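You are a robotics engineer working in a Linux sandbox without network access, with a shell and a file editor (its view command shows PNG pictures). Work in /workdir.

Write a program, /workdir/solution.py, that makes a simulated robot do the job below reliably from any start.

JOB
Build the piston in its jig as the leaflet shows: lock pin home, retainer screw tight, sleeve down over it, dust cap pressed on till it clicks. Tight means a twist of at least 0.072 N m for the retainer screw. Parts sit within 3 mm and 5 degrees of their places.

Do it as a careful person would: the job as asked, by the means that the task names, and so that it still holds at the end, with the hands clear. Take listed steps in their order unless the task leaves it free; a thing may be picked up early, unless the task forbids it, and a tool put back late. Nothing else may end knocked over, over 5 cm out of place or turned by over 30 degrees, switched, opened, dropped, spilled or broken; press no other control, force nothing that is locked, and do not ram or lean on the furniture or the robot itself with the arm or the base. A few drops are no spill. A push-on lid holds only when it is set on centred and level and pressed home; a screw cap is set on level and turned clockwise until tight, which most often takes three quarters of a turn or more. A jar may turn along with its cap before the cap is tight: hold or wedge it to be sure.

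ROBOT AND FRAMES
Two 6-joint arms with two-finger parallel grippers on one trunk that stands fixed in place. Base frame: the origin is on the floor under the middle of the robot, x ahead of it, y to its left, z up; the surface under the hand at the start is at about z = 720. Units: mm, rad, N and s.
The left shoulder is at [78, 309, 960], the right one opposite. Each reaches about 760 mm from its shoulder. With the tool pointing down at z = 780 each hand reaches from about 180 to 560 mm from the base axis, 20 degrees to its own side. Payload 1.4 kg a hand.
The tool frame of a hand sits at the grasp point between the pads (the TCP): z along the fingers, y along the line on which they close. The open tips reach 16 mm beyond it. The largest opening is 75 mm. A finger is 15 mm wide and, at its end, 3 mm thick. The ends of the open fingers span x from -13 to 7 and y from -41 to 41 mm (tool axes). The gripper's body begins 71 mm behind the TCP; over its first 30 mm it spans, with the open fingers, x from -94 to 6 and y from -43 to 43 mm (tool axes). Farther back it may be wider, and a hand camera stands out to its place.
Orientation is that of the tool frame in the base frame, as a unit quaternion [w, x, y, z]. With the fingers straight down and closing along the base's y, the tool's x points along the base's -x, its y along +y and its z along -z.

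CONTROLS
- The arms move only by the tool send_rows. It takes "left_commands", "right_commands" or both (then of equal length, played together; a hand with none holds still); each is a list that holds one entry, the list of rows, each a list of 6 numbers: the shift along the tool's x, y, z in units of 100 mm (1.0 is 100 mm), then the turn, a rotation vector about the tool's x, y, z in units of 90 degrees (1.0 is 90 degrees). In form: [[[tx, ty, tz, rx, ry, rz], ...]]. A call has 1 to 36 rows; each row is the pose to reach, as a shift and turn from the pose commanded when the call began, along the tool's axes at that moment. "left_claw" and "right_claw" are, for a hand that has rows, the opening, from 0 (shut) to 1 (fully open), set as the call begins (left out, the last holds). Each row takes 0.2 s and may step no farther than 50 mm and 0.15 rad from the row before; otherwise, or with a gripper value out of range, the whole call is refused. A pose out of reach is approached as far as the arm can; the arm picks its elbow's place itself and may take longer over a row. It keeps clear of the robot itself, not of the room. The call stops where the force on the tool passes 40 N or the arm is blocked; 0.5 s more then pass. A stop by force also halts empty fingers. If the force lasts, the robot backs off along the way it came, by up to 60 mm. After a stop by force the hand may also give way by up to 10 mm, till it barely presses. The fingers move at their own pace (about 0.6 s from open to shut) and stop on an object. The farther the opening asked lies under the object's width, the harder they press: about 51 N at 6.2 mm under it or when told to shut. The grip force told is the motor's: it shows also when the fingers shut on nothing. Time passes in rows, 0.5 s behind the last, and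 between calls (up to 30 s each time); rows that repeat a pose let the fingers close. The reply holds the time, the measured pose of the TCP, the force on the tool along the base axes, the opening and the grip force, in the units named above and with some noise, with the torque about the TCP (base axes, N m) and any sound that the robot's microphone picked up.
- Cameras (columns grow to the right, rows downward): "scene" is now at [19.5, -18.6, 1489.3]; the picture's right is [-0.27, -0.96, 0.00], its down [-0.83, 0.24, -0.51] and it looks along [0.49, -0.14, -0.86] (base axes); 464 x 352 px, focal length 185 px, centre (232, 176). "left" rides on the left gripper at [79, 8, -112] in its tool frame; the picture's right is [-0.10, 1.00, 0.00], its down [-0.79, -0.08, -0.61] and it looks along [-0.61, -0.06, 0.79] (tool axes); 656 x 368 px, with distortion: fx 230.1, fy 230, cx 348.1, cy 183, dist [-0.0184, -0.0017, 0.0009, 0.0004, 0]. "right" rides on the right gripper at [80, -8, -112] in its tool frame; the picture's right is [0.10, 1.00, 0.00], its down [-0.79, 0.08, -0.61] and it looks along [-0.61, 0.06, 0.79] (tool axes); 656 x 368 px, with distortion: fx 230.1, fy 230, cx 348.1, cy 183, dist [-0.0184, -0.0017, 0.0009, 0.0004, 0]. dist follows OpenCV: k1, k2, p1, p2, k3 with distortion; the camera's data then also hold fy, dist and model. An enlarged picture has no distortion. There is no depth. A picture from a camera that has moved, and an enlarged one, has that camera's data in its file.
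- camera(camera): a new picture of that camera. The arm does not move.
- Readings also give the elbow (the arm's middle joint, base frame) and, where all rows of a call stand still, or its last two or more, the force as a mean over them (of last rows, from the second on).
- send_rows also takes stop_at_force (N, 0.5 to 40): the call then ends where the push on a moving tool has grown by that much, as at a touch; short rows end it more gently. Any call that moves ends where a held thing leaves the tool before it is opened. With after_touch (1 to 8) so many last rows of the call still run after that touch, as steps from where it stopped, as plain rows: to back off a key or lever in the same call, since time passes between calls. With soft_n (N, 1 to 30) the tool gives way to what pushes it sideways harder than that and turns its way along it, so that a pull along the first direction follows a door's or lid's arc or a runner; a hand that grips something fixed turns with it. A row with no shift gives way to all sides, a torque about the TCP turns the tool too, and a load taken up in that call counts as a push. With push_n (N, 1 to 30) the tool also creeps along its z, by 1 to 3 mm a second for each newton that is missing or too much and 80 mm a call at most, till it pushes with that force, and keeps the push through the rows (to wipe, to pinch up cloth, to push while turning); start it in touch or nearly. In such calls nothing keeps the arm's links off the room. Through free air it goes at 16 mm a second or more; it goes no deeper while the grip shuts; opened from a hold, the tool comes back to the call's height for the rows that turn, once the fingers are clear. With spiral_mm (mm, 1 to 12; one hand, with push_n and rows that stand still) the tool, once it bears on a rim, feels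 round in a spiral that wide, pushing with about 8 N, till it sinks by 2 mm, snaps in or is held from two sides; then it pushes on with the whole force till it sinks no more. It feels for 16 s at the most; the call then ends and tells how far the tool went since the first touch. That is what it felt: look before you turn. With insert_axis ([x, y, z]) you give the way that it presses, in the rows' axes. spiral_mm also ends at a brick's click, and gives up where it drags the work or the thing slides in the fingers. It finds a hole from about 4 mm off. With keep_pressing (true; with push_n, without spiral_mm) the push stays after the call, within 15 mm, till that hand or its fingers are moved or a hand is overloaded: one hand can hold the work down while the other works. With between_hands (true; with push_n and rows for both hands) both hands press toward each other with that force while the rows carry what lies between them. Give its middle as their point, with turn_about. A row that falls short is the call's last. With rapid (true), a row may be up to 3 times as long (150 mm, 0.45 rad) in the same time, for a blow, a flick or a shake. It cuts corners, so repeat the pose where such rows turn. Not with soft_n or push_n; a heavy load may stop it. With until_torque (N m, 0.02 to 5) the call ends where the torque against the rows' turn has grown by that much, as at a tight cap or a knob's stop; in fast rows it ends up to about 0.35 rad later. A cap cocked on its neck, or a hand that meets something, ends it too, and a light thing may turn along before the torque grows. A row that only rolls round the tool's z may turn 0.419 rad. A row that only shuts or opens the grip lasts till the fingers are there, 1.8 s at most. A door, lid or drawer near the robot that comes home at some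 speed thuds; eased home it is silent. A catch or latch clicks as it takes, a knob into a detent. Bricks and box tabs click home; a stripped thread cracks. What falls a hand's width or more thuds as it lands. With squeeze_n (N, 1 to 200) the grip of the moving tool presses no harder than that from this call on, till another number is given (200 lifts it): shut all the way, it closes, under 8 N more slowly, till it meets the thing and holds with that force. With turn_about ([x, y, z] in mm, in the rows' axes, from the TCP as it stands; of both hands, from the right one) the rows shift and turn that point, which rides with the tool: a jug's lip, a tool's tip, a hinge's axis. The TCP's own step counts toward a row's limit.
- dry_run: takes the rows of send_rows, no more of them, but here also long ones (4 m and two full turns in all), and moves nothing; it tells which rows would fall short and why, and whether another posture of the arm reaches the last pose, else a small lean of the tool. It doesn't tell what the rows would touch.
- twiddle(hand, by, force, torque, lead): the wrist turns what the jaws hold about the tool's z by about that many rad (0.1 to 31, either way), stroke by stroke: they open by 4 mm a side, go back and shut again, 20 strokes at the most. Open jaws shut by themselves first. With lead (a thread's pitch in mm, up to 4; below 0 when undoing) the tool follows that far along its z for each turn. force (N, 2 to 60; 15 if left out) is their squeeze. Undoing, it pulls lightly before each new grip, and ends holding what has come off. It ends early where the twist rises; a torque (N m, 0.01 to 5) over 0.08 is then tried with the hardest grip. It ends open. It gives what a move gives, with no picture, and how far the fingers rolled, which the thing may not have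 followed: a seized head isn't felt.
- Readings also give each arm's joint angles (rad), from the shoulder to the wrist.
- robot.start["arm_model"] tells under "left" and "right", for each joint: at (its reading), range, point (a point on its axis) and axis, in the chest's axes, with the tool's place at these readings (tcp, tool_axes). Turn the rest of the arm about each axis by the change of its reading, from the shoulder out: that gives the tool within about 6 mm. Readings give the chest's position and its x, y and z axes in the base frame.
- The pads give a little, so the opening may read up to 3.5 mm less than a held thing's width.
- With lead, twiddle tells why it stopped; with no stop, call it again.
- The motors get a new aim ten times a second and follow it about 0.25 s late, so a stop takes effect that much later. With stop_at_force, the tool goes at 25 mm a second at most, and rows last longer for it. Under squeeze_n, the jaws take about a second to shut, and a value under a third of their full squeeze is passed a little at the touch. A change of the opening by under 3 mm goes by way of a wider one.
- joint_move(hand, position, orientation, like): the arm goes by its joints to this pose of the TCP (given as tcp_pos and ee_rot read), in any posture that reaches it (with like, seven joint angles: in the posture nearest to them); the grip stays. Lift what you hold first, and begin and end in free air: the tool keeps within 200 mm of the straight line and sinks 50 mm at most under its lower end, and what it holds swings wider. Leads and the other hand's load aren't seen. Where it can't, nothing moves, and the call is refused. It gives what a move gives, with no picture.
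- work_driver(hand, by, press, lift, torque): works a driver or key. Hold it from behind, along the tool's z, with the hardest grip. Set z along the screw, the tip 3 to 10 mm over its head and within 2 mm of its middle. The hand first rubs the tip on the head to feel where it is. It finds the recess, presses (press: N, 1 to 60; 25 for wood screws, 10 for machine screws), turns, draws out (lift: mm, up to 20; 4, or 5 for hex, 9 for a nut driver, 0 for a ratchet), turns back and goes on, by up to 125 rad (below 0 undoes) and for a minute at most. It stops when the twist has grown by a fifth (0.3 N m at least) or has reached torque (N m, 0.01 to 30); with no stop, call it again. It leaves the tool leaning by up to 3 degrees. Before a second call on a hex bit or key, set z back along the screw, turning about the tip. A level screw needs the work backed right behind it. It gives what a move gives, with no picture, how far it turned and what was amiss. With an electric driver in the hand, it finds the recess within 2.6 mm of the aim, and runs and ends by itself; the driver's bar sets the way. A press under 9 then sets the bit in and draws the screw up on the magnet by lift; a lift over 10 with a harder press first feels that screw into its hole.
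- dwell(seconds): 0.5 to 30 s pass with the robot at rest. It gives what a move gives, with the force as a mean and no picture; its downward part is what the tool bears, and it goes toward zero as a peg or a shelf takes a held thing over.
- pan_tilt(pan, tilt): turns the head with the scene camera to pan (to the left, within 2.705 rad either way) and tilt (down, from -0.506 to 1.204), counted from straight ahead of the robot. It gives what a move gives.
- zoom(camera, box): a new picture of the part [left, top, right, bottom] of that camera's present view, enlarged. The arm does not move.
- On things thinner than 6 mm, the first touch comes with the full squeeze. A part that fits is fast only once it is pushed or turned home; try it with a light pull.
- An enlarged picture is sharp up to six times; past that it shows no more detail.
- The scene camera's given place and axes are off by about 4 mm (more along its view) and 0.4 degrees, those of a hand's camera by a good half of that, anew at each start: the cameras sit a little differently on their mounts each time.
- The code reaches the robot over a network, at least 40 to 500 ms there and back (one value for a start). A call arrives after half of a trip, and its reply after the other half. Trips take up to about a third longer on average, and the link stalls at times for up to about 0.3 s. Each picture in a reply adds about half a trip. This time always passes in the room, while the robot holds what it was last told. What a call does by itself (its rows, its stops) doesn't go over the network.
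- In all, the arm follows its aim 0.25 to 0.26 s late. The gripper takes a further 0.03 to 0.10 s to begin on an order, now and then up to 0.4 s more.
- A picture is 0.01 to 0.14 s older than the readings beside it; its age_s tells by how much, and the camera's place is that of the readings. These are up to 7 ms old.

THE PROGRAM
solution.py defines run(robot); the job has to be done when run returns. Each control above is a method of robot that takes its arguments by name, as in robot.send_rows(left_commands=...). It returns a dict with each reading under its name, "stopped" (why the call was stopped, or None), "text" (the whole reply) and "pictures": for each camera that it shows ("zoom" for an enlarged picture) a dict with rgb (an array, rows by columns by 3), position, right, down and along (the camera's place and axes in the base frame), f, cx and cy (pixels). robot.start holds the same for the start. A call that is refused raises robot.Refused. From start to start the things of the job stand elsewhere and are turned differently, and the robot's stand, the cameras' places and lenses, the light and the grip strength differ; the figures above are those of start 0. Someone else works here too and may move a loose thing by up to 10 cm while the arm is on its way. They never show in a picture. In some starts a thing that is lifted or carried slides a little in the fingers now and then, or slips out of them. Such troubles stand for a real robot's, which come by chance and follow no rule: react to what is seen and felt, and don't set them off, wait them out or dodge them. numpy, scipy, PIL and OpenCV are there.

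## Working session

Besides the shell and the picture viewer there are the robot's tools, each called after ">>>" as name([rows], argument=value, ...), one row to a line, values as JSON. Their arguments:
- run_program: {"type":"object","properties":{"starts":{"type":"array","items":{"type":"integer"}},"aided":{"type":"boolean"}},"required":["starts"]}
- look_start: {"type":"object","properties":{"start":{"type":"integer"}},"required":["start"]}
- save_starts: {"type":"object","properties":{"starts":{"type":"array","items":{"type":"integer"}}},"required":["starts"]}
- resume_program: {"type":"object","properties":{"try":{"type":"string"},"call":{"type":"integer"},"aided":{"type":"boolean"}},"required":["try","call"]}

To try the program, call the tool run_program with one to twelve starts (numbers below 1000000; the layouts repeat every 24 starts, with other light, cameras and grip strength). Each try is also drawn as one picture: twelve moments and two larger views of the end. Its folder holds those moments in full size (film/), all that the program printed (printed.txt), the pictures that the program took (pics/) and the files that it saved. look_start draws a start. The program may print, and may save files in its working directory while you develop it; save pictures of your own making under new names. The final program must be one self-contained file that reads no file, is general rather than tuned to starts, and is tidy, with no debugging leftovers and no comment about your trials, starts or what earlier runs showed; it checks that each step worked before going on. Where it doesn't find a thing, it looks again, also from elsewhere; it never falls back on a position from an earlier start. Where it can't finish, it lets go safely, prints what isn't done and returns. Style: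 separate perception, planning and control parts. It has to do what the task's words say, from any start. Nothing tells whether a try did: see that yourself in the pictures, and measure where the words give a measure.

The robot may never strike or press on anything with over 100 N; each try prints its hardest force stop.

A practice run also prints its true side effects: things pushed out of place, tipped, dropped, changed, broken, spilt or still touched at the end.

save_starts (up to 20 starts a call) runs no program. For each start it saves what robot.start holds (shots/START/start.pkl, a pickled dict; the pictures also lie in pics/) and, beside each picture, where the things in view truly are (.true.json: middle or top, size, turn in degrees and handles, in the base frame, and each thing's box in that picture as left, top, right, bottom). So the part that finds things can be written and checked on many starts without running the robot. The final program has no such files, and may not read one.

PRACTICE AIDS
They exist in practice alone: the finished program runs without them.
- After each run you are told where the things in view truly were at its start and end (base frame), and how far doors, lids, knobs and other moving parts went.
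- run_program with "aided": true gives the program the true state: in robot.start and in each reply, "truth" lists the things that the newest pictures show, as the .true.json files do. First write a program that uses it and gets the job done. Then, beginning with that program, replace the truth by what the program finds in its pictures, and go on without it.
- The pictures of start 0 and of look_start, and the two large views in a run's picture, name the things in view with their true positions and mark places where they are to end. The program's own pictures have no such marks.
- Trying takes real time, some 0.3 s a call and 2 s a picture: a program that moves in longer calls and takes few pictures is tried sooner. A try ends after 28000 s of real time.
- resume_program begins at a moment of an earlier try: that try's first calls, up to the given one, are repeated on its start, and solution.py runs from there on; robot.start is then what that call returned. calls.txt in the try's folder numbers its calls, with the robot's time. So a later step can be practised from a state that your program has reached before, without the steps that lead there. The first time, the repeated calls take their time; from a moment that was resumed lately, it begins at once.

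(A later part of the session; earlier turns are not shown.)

View /tmp/a.png

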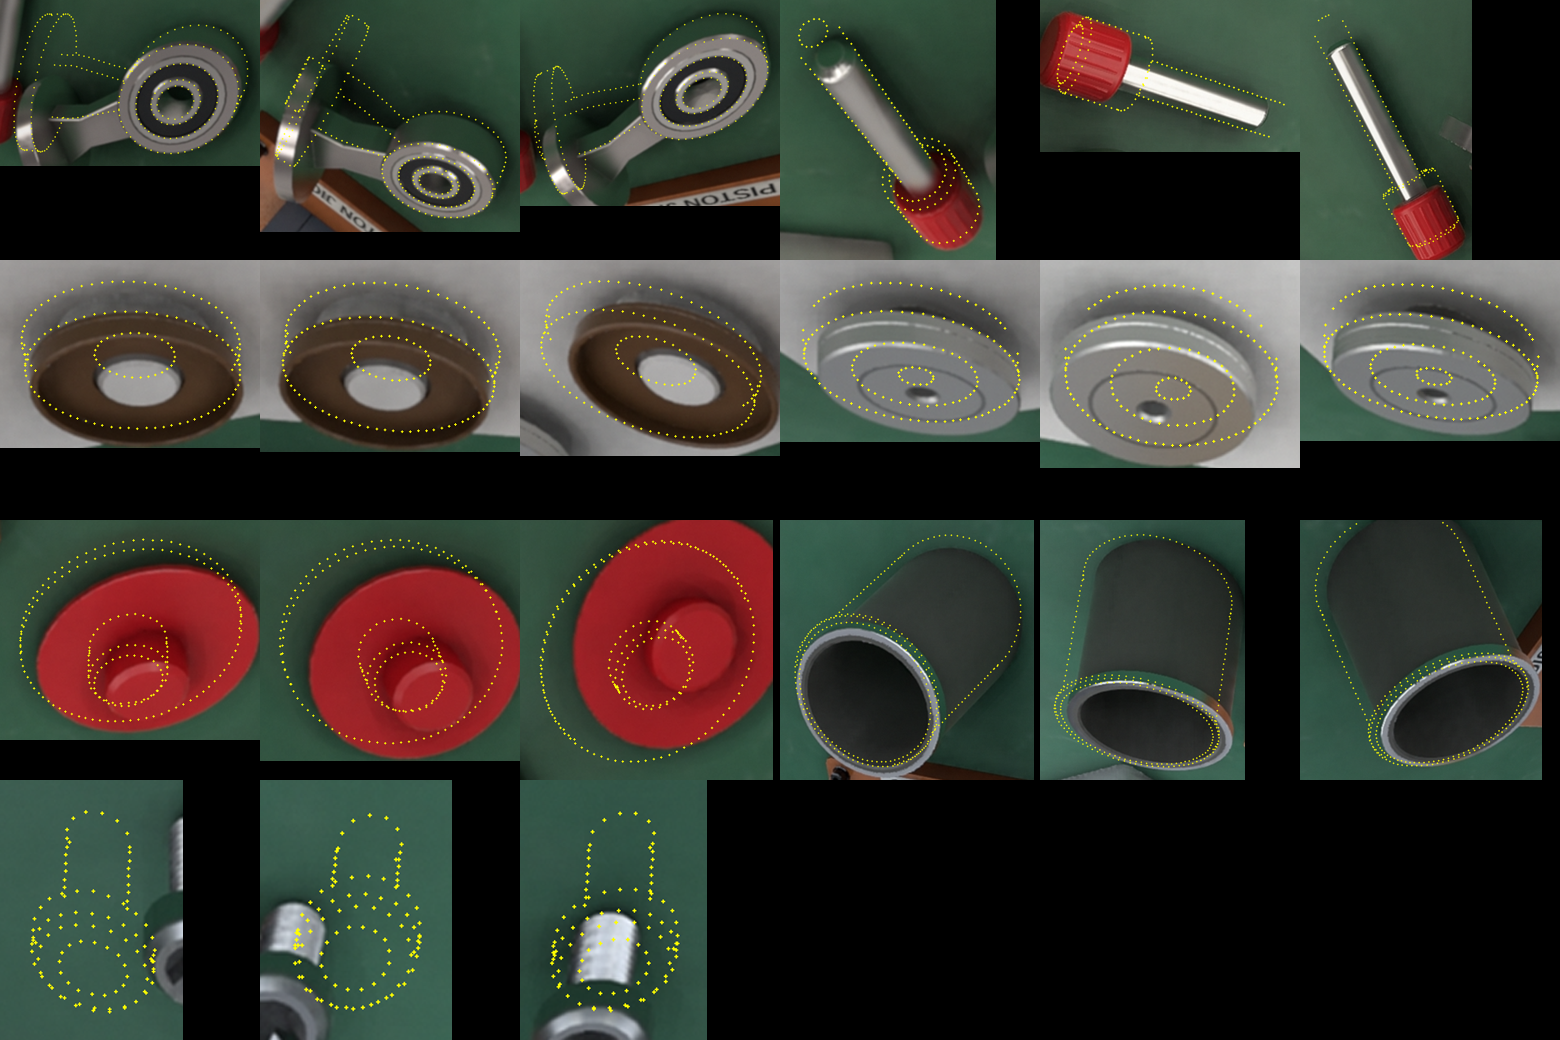

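```bash
cd /workdir; ls -la . dev; wc -l dev/*.py
```

```text
.:
total 36
drwxr-xr-x  7 agent agent 4096 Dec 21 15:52 .
drwxr-xr-x 22 root  root  4096 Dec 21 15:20 ..
drwxr-xr-x  3 agent agent 4096 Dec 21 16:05 dev
drwxr-xr-x  2 agent agent 4096 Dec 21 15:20 pics
drwxr-xr-x 16 agent agent 4096 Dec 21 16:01 runs
drwxr-xr-x 16 agent agent 4096 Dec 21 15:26 shots
-rw-r--r--  1 agent agent 2624 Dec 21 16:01 solution.py
drwxr-xr-x  3 agent agent 4096 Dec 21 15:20 start0

dev:
total 1228
drwxr-xr-x 3 agent agent   4096 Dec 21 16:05 .
drwxr-xr-x 7 agent agent   4096 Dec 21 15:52 ..
drwxr-xr-x 2 agent agent   4096 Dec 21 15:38 __pycache__
-rw-r--r-- 1 agent agent  47615 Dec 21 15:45 a1.pkl
-rw-r--r-- 1 agent agent   1090 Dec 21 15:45 a1.py
-rw-r--r-- 1 agent agent 290373 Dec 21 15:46 a2.pkl
-rw-r--r-- 1 agent agent   1073 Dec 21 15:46 a2.py
-rw-r--r-- 1 agent agent 834610 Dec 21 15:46 a3.pkl
-rw-r--r-- 1 agent agent   1390 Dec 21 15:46 a3.py
-rw-r--r-- 1 agent agent   4036 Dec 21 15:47 a4.py
-rw-r--r-- 1 agent agent    237 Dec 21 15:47 a5.py
-rw-r--r-- 1 agent agent   3142 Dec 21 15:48 a6.py
-rw-r--r-- 1 agent agent   1977 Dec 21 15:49 a7.py
-rw-r--r-- 1 agent agent   1650 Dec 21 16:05 a8.py
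-rw-r--r-- 1 agent agent   4202 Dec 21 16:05 calib.py
-rw-r--r-- 1 agent agent   3888 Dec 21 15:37 ex.py
-rw-r--r-- 1 agent agent   1514 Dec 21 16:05 jigm.py
-rw-r--r-- 1 agent agent   2252 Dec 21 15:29 kin.py
-rw-r--r-- 1 agent agent    556 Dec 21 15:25 mont.py
-rw-r--r-- 1 agent agent   2784 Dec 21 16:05 parts.py
-rw-r--r-- 1 agent agent   7928 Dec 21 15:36 vis.py
   20 dev/a1.py
   15 dev/a2.py
   23 dev/a3.py
   68 dev/a4.py
    4 dev/a5.py
   47 dev/a6.py
   27 dev/a7.py
   20 dev/a8.py
   76 dev/calib.py
   78 dev/ex.py
   25 dev/jigm.py
   47 dev/kin.py
   12 dev/mont.py
   50 dev/parts.py
  142 dev/vis.py
  654 total
```

```bash
cd /workdir/dev; cat kin.py ex.py
```

```text
import numpy as np
from scipy.spatial.transform import Rotation as Rot
def rotvec(v): return Rot.from_rotvec(v).as_matrix()
def logrot(R): return Rot.from_matrix(R).as_rotvec()
def frame(R=np.eye(3), p=(0,0,0)):
    T=np.eye(4); T[:3,:3]=R; T[:3,3]=p; return T
def inv(T): return frame(T[:3,:3].T, -T[:3,:3].T@T[:3,3])
def skew(a): return np.array([[0,-a[2],a[1]],[a[2],0,-a[0]],[-a[1],a[0],0]])
J6=[0,1,3,4,5,6]
class Kin:
    def __init__(s, start, hand):
        m=start["arm_model"][hand]
        chest=np.array([0,0,960.])
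        s.q0=np.array(m["at"])[J6]; s.lim=np.array(m["range"])[J6]
        s.pt=np.array(m["point"])[J6]+chest
        ax=np.array(m["axis"])[J6]; s.ax=ax/np.linalg.norm(ax,axis=1)[:,None]
        s.T0=frame(Rot.from_matrix(np.array(m["tool_axes"]).T).as_matrix(), np.array(m["tcp"])+chest)
        s.K=[skew(a) for a in s.ax]; s.K2=[k@k for k in s.K]
    def chain(s,q):
        R=np.eye(3); p=np.zeros(3); ax=[];pt=[]
        for i in range(6):
            ax.append(R@s.ax[i]); pt.append(R@s.pt[i]+p)
            d=q[i]-s.q0[i]
            Ri=np.eye(3)+np.sin(d)*s.K[i]+(1-np.cos(d))*s.K2[i]
            p=p+R@(s.pt[i]-Ri@s.pt[i]); R=R@Ri
        return frame(R,p)@s.T0,np.array(ax),np.array(pt)
    def fk(s,q): return s.chain(q)[0]
    def jac(s,q):
        T,ax,pt=s.chain(q)
        return T,np.vstack([np.cross(ax,T[:3,3]-pt).T,ax.T])
    def ik(s,T,q,it=60):
        q=np.array(q,float); W=np.array([1,1,1,200,200,200.])
        for k in range(it):
            A,J=s.jac(q)
            e=np.r_[T[:3,3]-A[:3,3],logrot(T[:3,:3]@A[:3,:3].T)]*W
            if np.linalg.norm(e)<1e-3: break
            J=J*W[:,None]
            dq=np.linalg.solve(J.T@J+np.eye(6)*(1+0.5*np.linalg.norm(e))**1*5,J.T@e)
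            q=np.clip(q+dq*min(1,0.4/np.abs(dq).max()),s.lim[:,0],s.lim[:,1])
        return q,np.linalg.norm(e)
def pose(r,h):
    q=r[h+"_ee_rot"]; return frame(Rot.from_quat([q[1],q[2],q[3],q[0]]).as_matrix(),r[h+"_tcp_pos"])
def joints(r,h): return np.array(r[h+"_joint angles"])[J6]
DOWN=np.diag([-1.,1,-1])
def down(yaw=0,tilt=0,az=0):
    """tool down, yawed, then leaned by tilt so that the fingers point toward azimuth az"""
    return rotvec(np.array([np.sin(az),-np.cos(az),0])*tilt)@rotvec([0,0,yaw])@DOWN
import numpy as np, pickle, cv2
from kin import *
from PIL import Image
np.set_printoptions(precision=2,suppress=True,linewidth=160)
def quat(R):
    q=Rot.from_matrix(R).as_quat(); return [float(q[3]),float(q[0]),float(q[1]),float(q[2])]
def proj(p,X):
    d=np.atleast_2d(X)-p["position"]; z=d@p["along"]
    return np.c_[p["cx"]+p["f"]*(d@p["right"])/z, p["cy"]+p["f"]*(d@p["down"])/z]
def campose(p): return frame(Rot.from_matrix(np.array([p["right"],p["down"],p["along"]]).T).as_matrix(),p["position"])
class Ex:
    def __init__(s,robot):
        s.r=robot; s.start=robot.start
        if "arm_model" not in s.start: s.start=pickle.load(open('/workdir/shots/4/start.pkl','rb'))
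        s.last=robot.start
        s.K={h:Kin(s.start,h) for h in ("left","right")}
        s.mount={h:inv(pose(s.start,h))@campose(s.start["pictures"][h]) for h in s.K}
        s.cmd={h:pose(s.last,h) for h in s.K}
        s.log=[]
    def call(s,name,**k):
        r=getattr(s.r,name)(**k)
        if "clock" in r: s.last=r
        s.log.append((name,k,{a:b for a,b in r.items() if a!="pictures"}))
        return r
    def save(s): pickle.dump(s.log,open("log.pkl","wb"))
    def T(s,h): return pose(s.last,h)
    def q(s,h): return joints(s.last,h)
    def jm(s,h,T):
        r=s.call("joint_move",hand=h,position=[float(x) for x in T[:3,3]],orientation=quat(T[:3,:3])); s.cmd[h]=T.copy(); return r
    def rows(s,h,Ts,claw=None,**k):
        rows=[]
        for T in Ts:
            D=inv(s.cmd[h])@T
            rows.append([float(x) for x in np.r_[D[:3,3]/100,logrot(D[:3,:3])/(np.pi/2)]])
        k[h+"_commands"]=[rows]
        if claw is not None: k[h+"_claw"]=claw
        r=s.call("send_rows",**k); s.cmd[h]=Ts[-1].copy()
        return r
    def line(s,h,T,step=30,claw=None,hold=0,**k):
        A=s.cmd[h]; w=logrot(T[:3,:3]@A[:3,:3].T); d=T[:3,3]-A[:3,3]
        n=int(max(1,np.ceil(np.linalg.norm(d)/step),np.ceil(np.linalg.norm(w)/0.12)))
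        Ts=[frame(rotvec(w*t)@A[:3,:3],A[:3,3]+d*t) for t in np.arange(1,n+1)/n]+[T]*hold
        for i in range(0,len(Ts),36): r=s.rows(h,Ts[i:i+36],claw,**k)
        return r
    def zoom(s,name,cam,P,half):
        if cam=="scene": p=s.scene
        else:
            C=s.T(cam)@s.mount[cam]; p0=s.start["pictures"][cam]
            p=dict(p0,position=C[:3,3],right=C[:3,0],down=C[:3,1],along=C[:3,2])
        H,W=p["rgb"].shape[:2]
        u,v=proj(p,P)[0]; hh=half*p["f"]/((np.array(P)-p["position"])@p["along"]); hw=hh*W/H
        u=np.clip(u,hw,W-hw); v=np.clip(v,hh,H-hh)
        r=s.call("zoom",camera=cam,box=[int(u-hw),int(v-hh),int(u+hw),int(v+hh)])
        z=r["pictures"]["zoom"]; z["tool"]=None if cam=="scene" else s.T(cam); z["q"]=None if cam=="scene" else s.q(cam)
        Image.fromarray(z["rgb"]).save(name+".png"); pickle.dump(z,open(name+".pkl","wb"))
        return z
    def cam(s,name,cam):
        z=s.call("camera",camera=cam)["pictures"][cam]
        z["tool"]=None if cam=="scene" else s.T(cam); z["q"]=None if cam=="scene" else s.q(cam)
        if cam=="scene": s.scene=z
        Image.fromarray(z["rgb"]).save(name+".png"); pickle.dump(z,open(name+".pkl","wb"))
        return z
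    def view(s,name,h,P,R,at,half):
        T=frame(R,np.array(P)-R@np.array(at))
        q,e=s.K[h].ik(T,[0,0.3,1.5,1.2,1.57,0],200)
        if e>1: print(name,"unreachable",e,q); return
        try: s.jm(h,T)
        except s.r.Refused as e: print(name,e); return
        s.zoom(name,h,P,half)
    def jrows(s,h,q1,hold=0,**k):
        K=s.K[h]; q0,_=K.ik(s.cmd[h],s.q(h)); n=1
        while True:
            Ts=[K.fk(q0+(q1-q0)*t) for t in np.linspace(0,1,n+1)]
            if all(np.linalg.norm(b[:3,3]-a[:3,3])<45 and np.linalg.norm(logrot(b[:3,:3]@a[:3,:3].T))<0.14 for a,b in zip(Ts,Ts[1:])): break
            n+=1
        Ts=Ts[1:]+[Ts[-1]]*hold
        for i in range(0,len(Ts),36): r=s.rows(h,Ts[i:i+36],**k)
        return r
```

```bash
cd /workdir/dev; cat vis.py jigm.py parts.py
```

```text
import numpy as np, cv2
from kin import *
from scipy.spatial import ConvexHull
def apply(T,P): return np.asarray(P,float)@T[:3,:3].T+T[:3,3]
def unit(v): v=np.asarray(v,float); return v/np.linalg.norm(v,axis=-1,keepdims=True)
def twist(x): return frame(rotvec(x[3:]),x[:3])
def untwist(T): return np.r_[T[:3,3],logrot(T[:3,:3])]
I4=np.eye(4)
class Solid:
    def __init__(s,pts,shrink=0.35):
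        h=ConvexHull(pts); e=np.unique(np.round(h.equations,5),axis=0)
        s.n=e[:,:3]; s.d=e[:,3]+shrink; s.pts=np.asarray(pts,float)[h.vertices]
    def hides(s,eye,P):
        a=s.n@eye+s.d; b=P@s.n.T+s.d
        t=a/np.where(np.abs(a-b)<1e-9,1e-9,a-b)
        tin=np.where((a>0)&(b<=0),t,0).max(1); tout=np.where((a<=0)&(b>0),t,1).min(1)
        return (tin<tout)&~((a>0)&(b>0)).any(1)
class Shape:
    def __init__(s,gap=2.0):
        s.gap=gap; s.P=np.zeros((0,3)); s.D=np.zeros((0,3)); s.W=np.zeros(0); s.walls=[]; s.solids=[]
    def add(s,P,D,w):
        s.P=np.vstack([s.P,P]); s.D=np.vstack([s.D,D]); s.W=np.r_[s.W,np.full(len(P),w)]
    def line(s,a,b,w=1,n=None):
        a=np.array(a,float);b=np.array(b,float); n=n or max(2,int(np.linalg.norm(b-a)/s.gap))
        s.add(a+(b-a)*((np.arange(n)+.5)/n)[:,None],np.tile(unit(b-a),(n,1)),w)
    def circle(s,r,z,T=I4,w=1,arc=(0,2*np.pi),n=None):
        n=n or max(8,int(r*(arc[1]-arc[0])/s.gap)); a=arc[0]+(arc[1]-arc[0])*(np.arange(n)+.5)/n
        s.add(apply(T,np.c_[r*np.cos(a),r*np.sin(a),np.full(n,z)]),np.c_[-np.sin(a),np.cos(a),0*a]@T[:3,:3].T,w)
    def wall(s,r,z0,z1,T=I4,w=1,n=None):
        s.walls.append((r,z0,z1,T,w,n or max(2,int((z1-z0)/s.gap))))
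    def drum(s,r,z0,z1,T=I4):
        a=np.arange(24)*np.pi/12
        s.solids.append(Solid(apply(T,np.vstack([np.c_[r*np.cos(a),r*np.sin(a),np.full(24,z)] for z in (z0,z1)]))))
    def block(s,lo,hi,T=I4):
        s.solids.append(Solid(apply(T,[[x,y,z] for x in (lo[0],hi[0]) for y in (lo[1],hi[1]) for z in (lo[2],hi[2])])))
    def edges(s,eye):
        P,D,W=[s.P],[s.D],[s.W]
        for r,z0,z1,T,w,n in s.walls:
            e=(eye-T[:3,3])@T[:3,:3]; rho=np.hypot(e[0],e[1])
            z=z0+(z1-z0)*(np.arange(n)+.5)/n
            for sg in (-1,1):
                a=np.arctan2(e[1],e[0])+sg*np.arccos(min(1,r/max(rho,1e-6)))
                P.append(apply(T,np.c_[np.full(n,r*np.cos(a)),np.full(n,r*np.sin(a)),z])); D.append(np.tile(T[:3,2],(n,1))); W.append(np.full(n,w*(rho>r*1.05)))
        return np.vstack(P),np.vstack(D),np.concatenate(W)
    def hides(s,eye,P):
        m=np.zeros(len(P),bool)
        for o in s.solids: m|=o.hides(eye,P)
        return m
class View:
    def __init__(s,p,pose=None):
        s.rgb=p["rgb"]; s.f=p["f"]; s.c=np.array([p["cx"],p["cy"]])-0.5
        s.pose=frame(Rot.from_matrix(np.array([p["right"],p["down"],p["along"]]).T).as_matrix(),p["position"]) if pose is None else pose
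        s.h,s.w=s.rgb.shape[:2]
        g=np.log(cv2.GaussianBlur(s.rgb.astype(np.float32),(0,0),0.9)+25)
        m=g.mean(2,keepdims=True)
        s.img=np.ascontiguousarray(m+2.0*(g-m))
        s.screens=[]
    def pix(s,Pc): return s.c+s.f*Pc[...,:2]/np.maximum(Pc[...,2:],1)
    def project(s,P): return s.pix(apply(inv(s.pose),P))
    def ray(s,uv):
        uv=np.asarray(uv,float); return unit(np.concatenate([(uv-s.c)/s.f,np.ones(uv.shape[:-1]+(1,))],-1)@s.pose[:3,:3].T)
    def on_level(s,uv,z):
        d=s.ray(uv); return s.pose[:3,3]+d*((z-s.pose[2,3])/d[...,2:])
    def sample(s,img,uv):
        uv=uv.astype(np.float32); return cv2.remap(img,uv[...,0],uv[...,1],cv2.INTER_LINEAR,borderMode=cv2.BORDER_REPLICATE)
    def outline(s,shape,T,all=False):
        M=inv(s.pose)@T; eye=inv(M)[:3,3]
        P,D,W=shape.edges(eye)
        Pc=apply(M,P); uv=s.pix(Pc); t=s.pix(Pc+0.1*D@M[:3,:3].T)-uv
        L=np.linalg.norm(t,axis=1)+1e-9; t/=L[:,None]
        ok=(W>0)&(Pc[:,2]>20)&(uv>2).all(1)&(uv[:,0]<s.w-3)&(uv[:,1]<s.h-3)&(L*Pc[:,2]/s.f>0.02)
        i=np.flatnonzero(ok); i=i[~shape.hides(eye,P[i])]
        for other,To in s.screens:
            i=i[~other.hides(apply(inv(To),s.pose[:3,3]),apply(inv(To)@T,P[i]))]
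        n=np.c_[-t[:,1],t[:,0]]
        if all: return i,P,uv,n,W
        return P[i],uv[i],n[i],W[i]
    def seek(s,uv,n,reach):
        """offset along n to the likeliest edge, and its strength"""
        L=int(np.ceil(reach))+2; k=np.arange(-L,L+0.1,0.5); t=np.c_[n[:,1],-n[:,0]]
        prof=sum(s.sample(s.img,uv[:,None]+k[None,:,None]*n[:,None]+j*t[:,None]) for j in (-1.5,0,1.5))/3
        g=np.linalg.norm(prof[:,2:]-prof[:,:-2],axis=2); k=k[1:-1]
        peak=(g[:,1:-1]>=g[:,2:])&(g[:,1:-1]>g[:,:-2]); kk=k[1:-1]
        sc=np.where(peak,np.sqrt(np.minimum(g[:,1:-1],0.25))*np.exp(-0.5*(kk/(0.7*reach))**2),0)
        j=sc.argmax(1); r=np.arange(len(j)); a,b,c=g[r,j],g[r,j+1],g[r,j+2]
        off=kk[j]+0.5*np.clip(0.5*(a-c)/np.minimum(a-2*b+c,-1e-9),-.5,.5)
        return off,np.where(sc[r,j]>0,b,0)
    def responses(s,scale):
        im=cv2.resize(s.img,None,fx=1/scale,fy=1/scale,interpolation=cv2.INTER_AREA)
        gx=cv2.Sobel(im,cv2.CV_32F,1,0)/8; gy=cv2.Sobel(im,cv2.CV_32F,0,1)/8
        xx,yy,xy=(gx*gx).sum(2),(gy*gy).sum(2),(gx*gy).sum(2)
        out=[]
        for a in np.arange(12)*np.pi/12:
            c,n=np.cos(a),np.sin(a); al=np.sqrt(np.maximum(c*c*xx+n*n*yy+2*c*n*xy,0)); ac=np.sqrt(np.maximum(xx+yy-al*al,0))
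            d=np.maximum(al-ac,0); out.append(cv2.dilate((d/(d+0.04)).astype(np.float32),np.ones((2,2),np.uint8)))
        return out
def slide(view,shape,poses,reach,scale=3):
    """best of the poses, each slid across the picture by up to reach px"""
    R=int(np.ceil(reach/scale)); maps=[np.pad(m,R+1,constant_values=0.1) for m in view.responses(scale)]
    res=[]
    for T in poses:
        P,uv,n,W=view.outline(shape,T)
        if len(P)<10: continue
        st=max(1,len(P)//200); acc=np.zeros((2*R+1,2*R+1),np.float32)
        b=np.round(np.arctan2(n[::st,1],n[::st,0])/(np.pi/12)).astype(int)%12; ij=np.round((uv[::st]+0.5)/scale).astype(int)+1
        for (x,y),k,w in zip(ij,b,W[::st]):
            sl=maps[k][y:y+2*R+1,x:x+2*R+1]
            if sl.shape==acc.shape: acc+=w*sl
        y,x=np.unravel_index(acc.argmax(),acc.shape)
        c=uv.mean(0); a=view.ray(c); d=view.ray(c+(np.array([x,y])-R)*scale)
        Q=rotvec(np.cross(a,d)); e=view.pose[:3,3]
        res.append((acc.max()/W[::st].sum(),frame(Q,e-Q@e)@T))
    return sorted(res,key=lambda r:-r[0])
def fit(views,shape,T,sigma=(20,20,20,.2,.2,.2),reaches=(10,7,5,4,3,2.5,2,2),prior=None):
    prior=T if prior is None else prior
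    Lam=np.diag(1/np.array(sigma,float)**2) if np.ndim(sigma)==1 else sigma
    H=Lam; q=0
    for reach in reaches:
        obs=[]
        for v in views:
            P,uv,n,W=v.outline(shape,T)
            if len(P)<5: continue
            off,g=v.seek(uv,n,reach); obs.append((v,P,uv+off[:,None]*n,n,W,g))
        if not obs: return T,0.,Lam
        for it in range(3):
            H=Lam.copy(); b=-Lam@untwist(inv(prior)@T); good=tot=0
            for v,P,m,n,W,g in obs:
                M=inv(v.pose)@T; Pc=apply(M,P); r=((m-v.pix(Pc))*n).sum(1)
                a=np.c_[n,-(n*Pc[:,:2]).sum(1)/Pc[:,2]]*(v.f/Pc[:,2:])@M[:3,:3]
                J=np.c_[a,np.cross(P,a)]
                w=W*g/(g+0.04)/(1+(r/(0.35*reach))**2)**2*0.25
                H+=J.T@(J*w[:,None]); b+=J.T@(w*r)
                good+=(W*(np.abs(r)<1.5)*(g>0.02)).sum(); tot+=W.sum()
            T=T@twist(np.linalg.solve(H,b)); q=good/tot
    return T,q,H
def draw(v,shape,T,scale=2,img=None,col=(255,255,0),crop=False):
    im=cv2.resize(v.rgb,None,fx=scale,fy=scale,interpolation=cv2.INTER_CUBIC) if img is None else img
    P,uv,n,W=v.outline(shape,T)
    for p in (uv+.5)*scale-.5: cv2.circle(im,(int(round(p[0])),int(round(p[1]))),1 if scale>1.5 else 0,col,-1)
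    if crop:
        lo=np.maximum((uv.min(0)-15)*scale,0).astype(int); hi=((uv.max(0)+15)*scale).astype(int); im=im[lo[1]:hi[1],lo[0]:hi[0]]
    return im
from vis import *
FACE=rotvec([0,np.pi/2,0])
JP=dict(px0=-61,px1=51,py=65.5,pz=10,bx=30,by=35,bz=58,hz=33,ro=9,ri=6,pr=23.5,top=80,sl=8,lx0=-58.5,lx1=-47.5,ly=32,ch=0.8,sx0=-52,sx1=42,sy=56.5,sr=4.5,sz=12)
def jig(p):
    s=Shape(); g=type('G',(),p)
    for z in (g.pz,0):
        w=1 if z else 0.3
        for y in (-g.py,g.py): s.line([g.px0+7,y,z],[g.px1-7,y,z],w,n=25)
        for x in (g.px0,g.px1): s.line([x,-g.py+7,z],[x,g.py-7,z],w,n=30)
    s.block([g.px0,-g.py,-5],[g.px1,g.py,g.pz])
    for y in (-g.ly,g.ly): s.line([g.lx0,y,g.pz],[g.lx1,y,g.pz],n=8)
    for x in (g.lx0,g.lx1): s.line([x,-g.ly,g.pz],[x,g.ly,g.pz],n=20)
    for y in (-g.by,g.by): s.line([-g.bx+2,y,g.bz],[g.bx-2,y,g.bz],n=20); s.line([-g.bx+2,y,g.pz],[g.bx-2,y,g.pz],n=20)
    for x in (-g.bx,g.bx):
        s.line([x,-g.by+2,g.bz],[x,g.by-2,g.bz],n=24); s.line([x,-g.by+2,g.pz],[x,g.by-2,g.pz],n=24)
        for y in (-g.by,g.by): s.line([x,y,g.pz+2],[x,y,g.bz-2],n=18)
    s.block([-g.bx,-g.by,0],[g.bx,g.by,g.bz])
    H=frame(FACE,[0,0,g.hz])
    s.circle(g.ro,-g.bx,H,n=32); s.circle(g.ri,-g.bx,H,n=24)
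    s.wall(g.pr,g.bz+1,g.top-1,n=10); s.drum(g.pr,g.bz-2,g.top)
    for a in (0,np.pi):
        s.circle(g.pr,g.top-g.ch,arc=(a-1.15,a+1.15),n=30); s.circle(g.pr,g.bz,arc=(a-1.15,a+1.15),n=30)
    for x in (-g.sl,g.sl): s.line([x,-19,g.top],[x,19,g.top],n=16)
    return s
JP.update(px0=-62.47,px1=50.58,pz=10.1,bx=30.84,by=34.96,bz=57.7,hz=33.5,ro=9.17,ri=5.36,pr=23.75,top=80,sl=7.74,lx0=-59.81,lx1=-47.98,ly=32.96,ch=0.05)
from vis import *
FACE=rotvec([0,np.pi/2,0])
def G(p): return type('G',(),p)
RP=dict(r=23.5,t=7,br=8,bh=12,ez=-46.5,er=19.5,et=6,r1=13.5,r2=8,r3=5.2,sw=10,sw2=6.5,sz=-8,st=4,hr=2.5)
def rod(p):
    s=Shape();g=G(p)
    for z in (0,g.t): s.circle(g.r,z,n=60)
    s.wall(g.r,0,g.t,n=3); s.drum(g.r,0,g.t)
    s.circle(g.br,g.bh,n=24); s.circle(g.br,g.t,n=24,w=.5); s.wall(g.br,g.t,g.bh,n=2); s.drum(g.br,0,g.bh); s.circle(g.hr,g.bh,n=10)
    E=frame(FACE,[0,0,g.ez]); s.wall(g.er,-g.et,g.et,E,n=5); s.drum(g.er,-g.et,g.et,E)
    for x in (-g.et,g.et):
        s.circle(g.er,x,E,n=50); s.circle(g.r1,x,E,n=40); s.circle(g.r2,x,E,n=24); s.circle(g.r3,x,E,n=16,w=.5)
    zb=g.ez+18.5
    for x in (-g.st,g.st):
        for y in (-1,1):
            s.line([x,y*g.sw,0],[x,y*g.sw,g.sz],n=4); s.line([x,y*g.sw,g.sz],[x,y*g.sw2,zb],n=10)
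    s.solids.append(Solid([[x,y*w,z] for x in (-g.st,g.st) for y in (-1,1) for w,z in ((g.sw,1),(g.sw,g.sz),(g.sw2,zb-1))]))
    return s
PP=dict(r=5,l=57,kr=11,k0=-21.5,k1=-1.5,ke=-23,kc=9.5,tr=4,tl=56)
def pin(p):
    s=Shape();g=G(p)
    s.wall(g.r,1,g.l-2,n=30); s.drum(g.r,0,g.l); s.circle(g.tr,g.l,n=16)
    s.wall(g.kr,g.k0,g.k1,n=10); s.drum(g.kr,g.k0,g.k1); s.circle(g.kr,g.k0,n=30); s.circle(g.kr,g.k1,n=30)
    s.circle(g.kc,g.ke,n=30); s.circle(g.kc,0,n=30); s.drum(g.kc,g.ke,0)
    return s
SP=dict(r=24.5,ri=23,h=7,hr=9.5,fl=2,br=8,bh=4.5,rb=24.3)
def seal(p):
    s=Shape();g=G(p)
    s.circle(g.r,g.h,n=70); s.circle(g.ri,g.h,n=70); s.circle(g.rb,0,n=70); s.wall(g.r,0,g.h,n=3); s.drum(g.r,0,g.fl); s.circle(g.hr,g.fl,n=30)
    return s
TP=dict(r=22,h=7.5,ring=13,hr=2.8,r0=22,z0=0.5,top=8)
def retainer(p):
    s=Shape();g=G(p)
    s.circle(g.r,g.h,n=70); s.circle(g.r0,g.z0,n=70); s.wall(g.r,0,g.h,n=3); s.drum(g.r,g.z0,g.h); s.circle(g.ring,g.top,n=40,w=.5); s.circle(g.hr,g.top,n=16)
    return s
CP=dict(r=29.3,z0=4,z1=6,kr=10,kz=17.5,kc=8.5,top=19,sr=24.5)
def cap(p):
    s=Shape();g=G(p)
    s.circle(g.r,g.z1,n=80); s.circle(g.r,g.z0,n=80); s.drum(g.r,g.z0,g.z1); s.wall(g.kr,g.z1,g.kz,n=6); s.drum(g.kr,g.z1,g.kz); s.circle(g.kr,g.kz,n=30); s.circle(g.kr,g.z1,n=30,w=.5);s.circle(g.kc,g.top,n=30,w=.5)
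    return s
VP=dict(r=27.3,fr=29.3,h=52,ri=26.5,ri2=25,z2=50.5,fz=49.5)
def sleeve(p):
    s=Shape();g=G(p)
    s.circle(g.fr,g.h,n=80); s.circle(g.ri,g.h,n=80); s.circle(g.fr,g.fz,n=80,w=.5); s.circle(g.r,0,n=80); s.wall(g.r,1,g.fz-1,n=24); s.drum(g.r,0,g.fz); s.drum(g.fr,g.fz,g.h)
    return s
WP=dict(r=2.5,l=12,hr=4.6,hz=2.5,tr=3.6,top=3.6,rr=2.6)
def screw(p):
    s=Shape();g=G(p)
    s.wall(g.r,-g.l+.5,0,n=12); s.drum(g.r,-g.l,0); s.circle(g.r,-g.l,n=12); s.circle(g.hr,0,n=24); s.circle(g.hr,g.hz,n=24); s.wall(g.hr,0,g.hz,n=3); s.drum(g.hr,0,g.hz); s.circle(g.tr,g.top,n=20); s.circle(g.rr,g.top,n=16)
    return s
```

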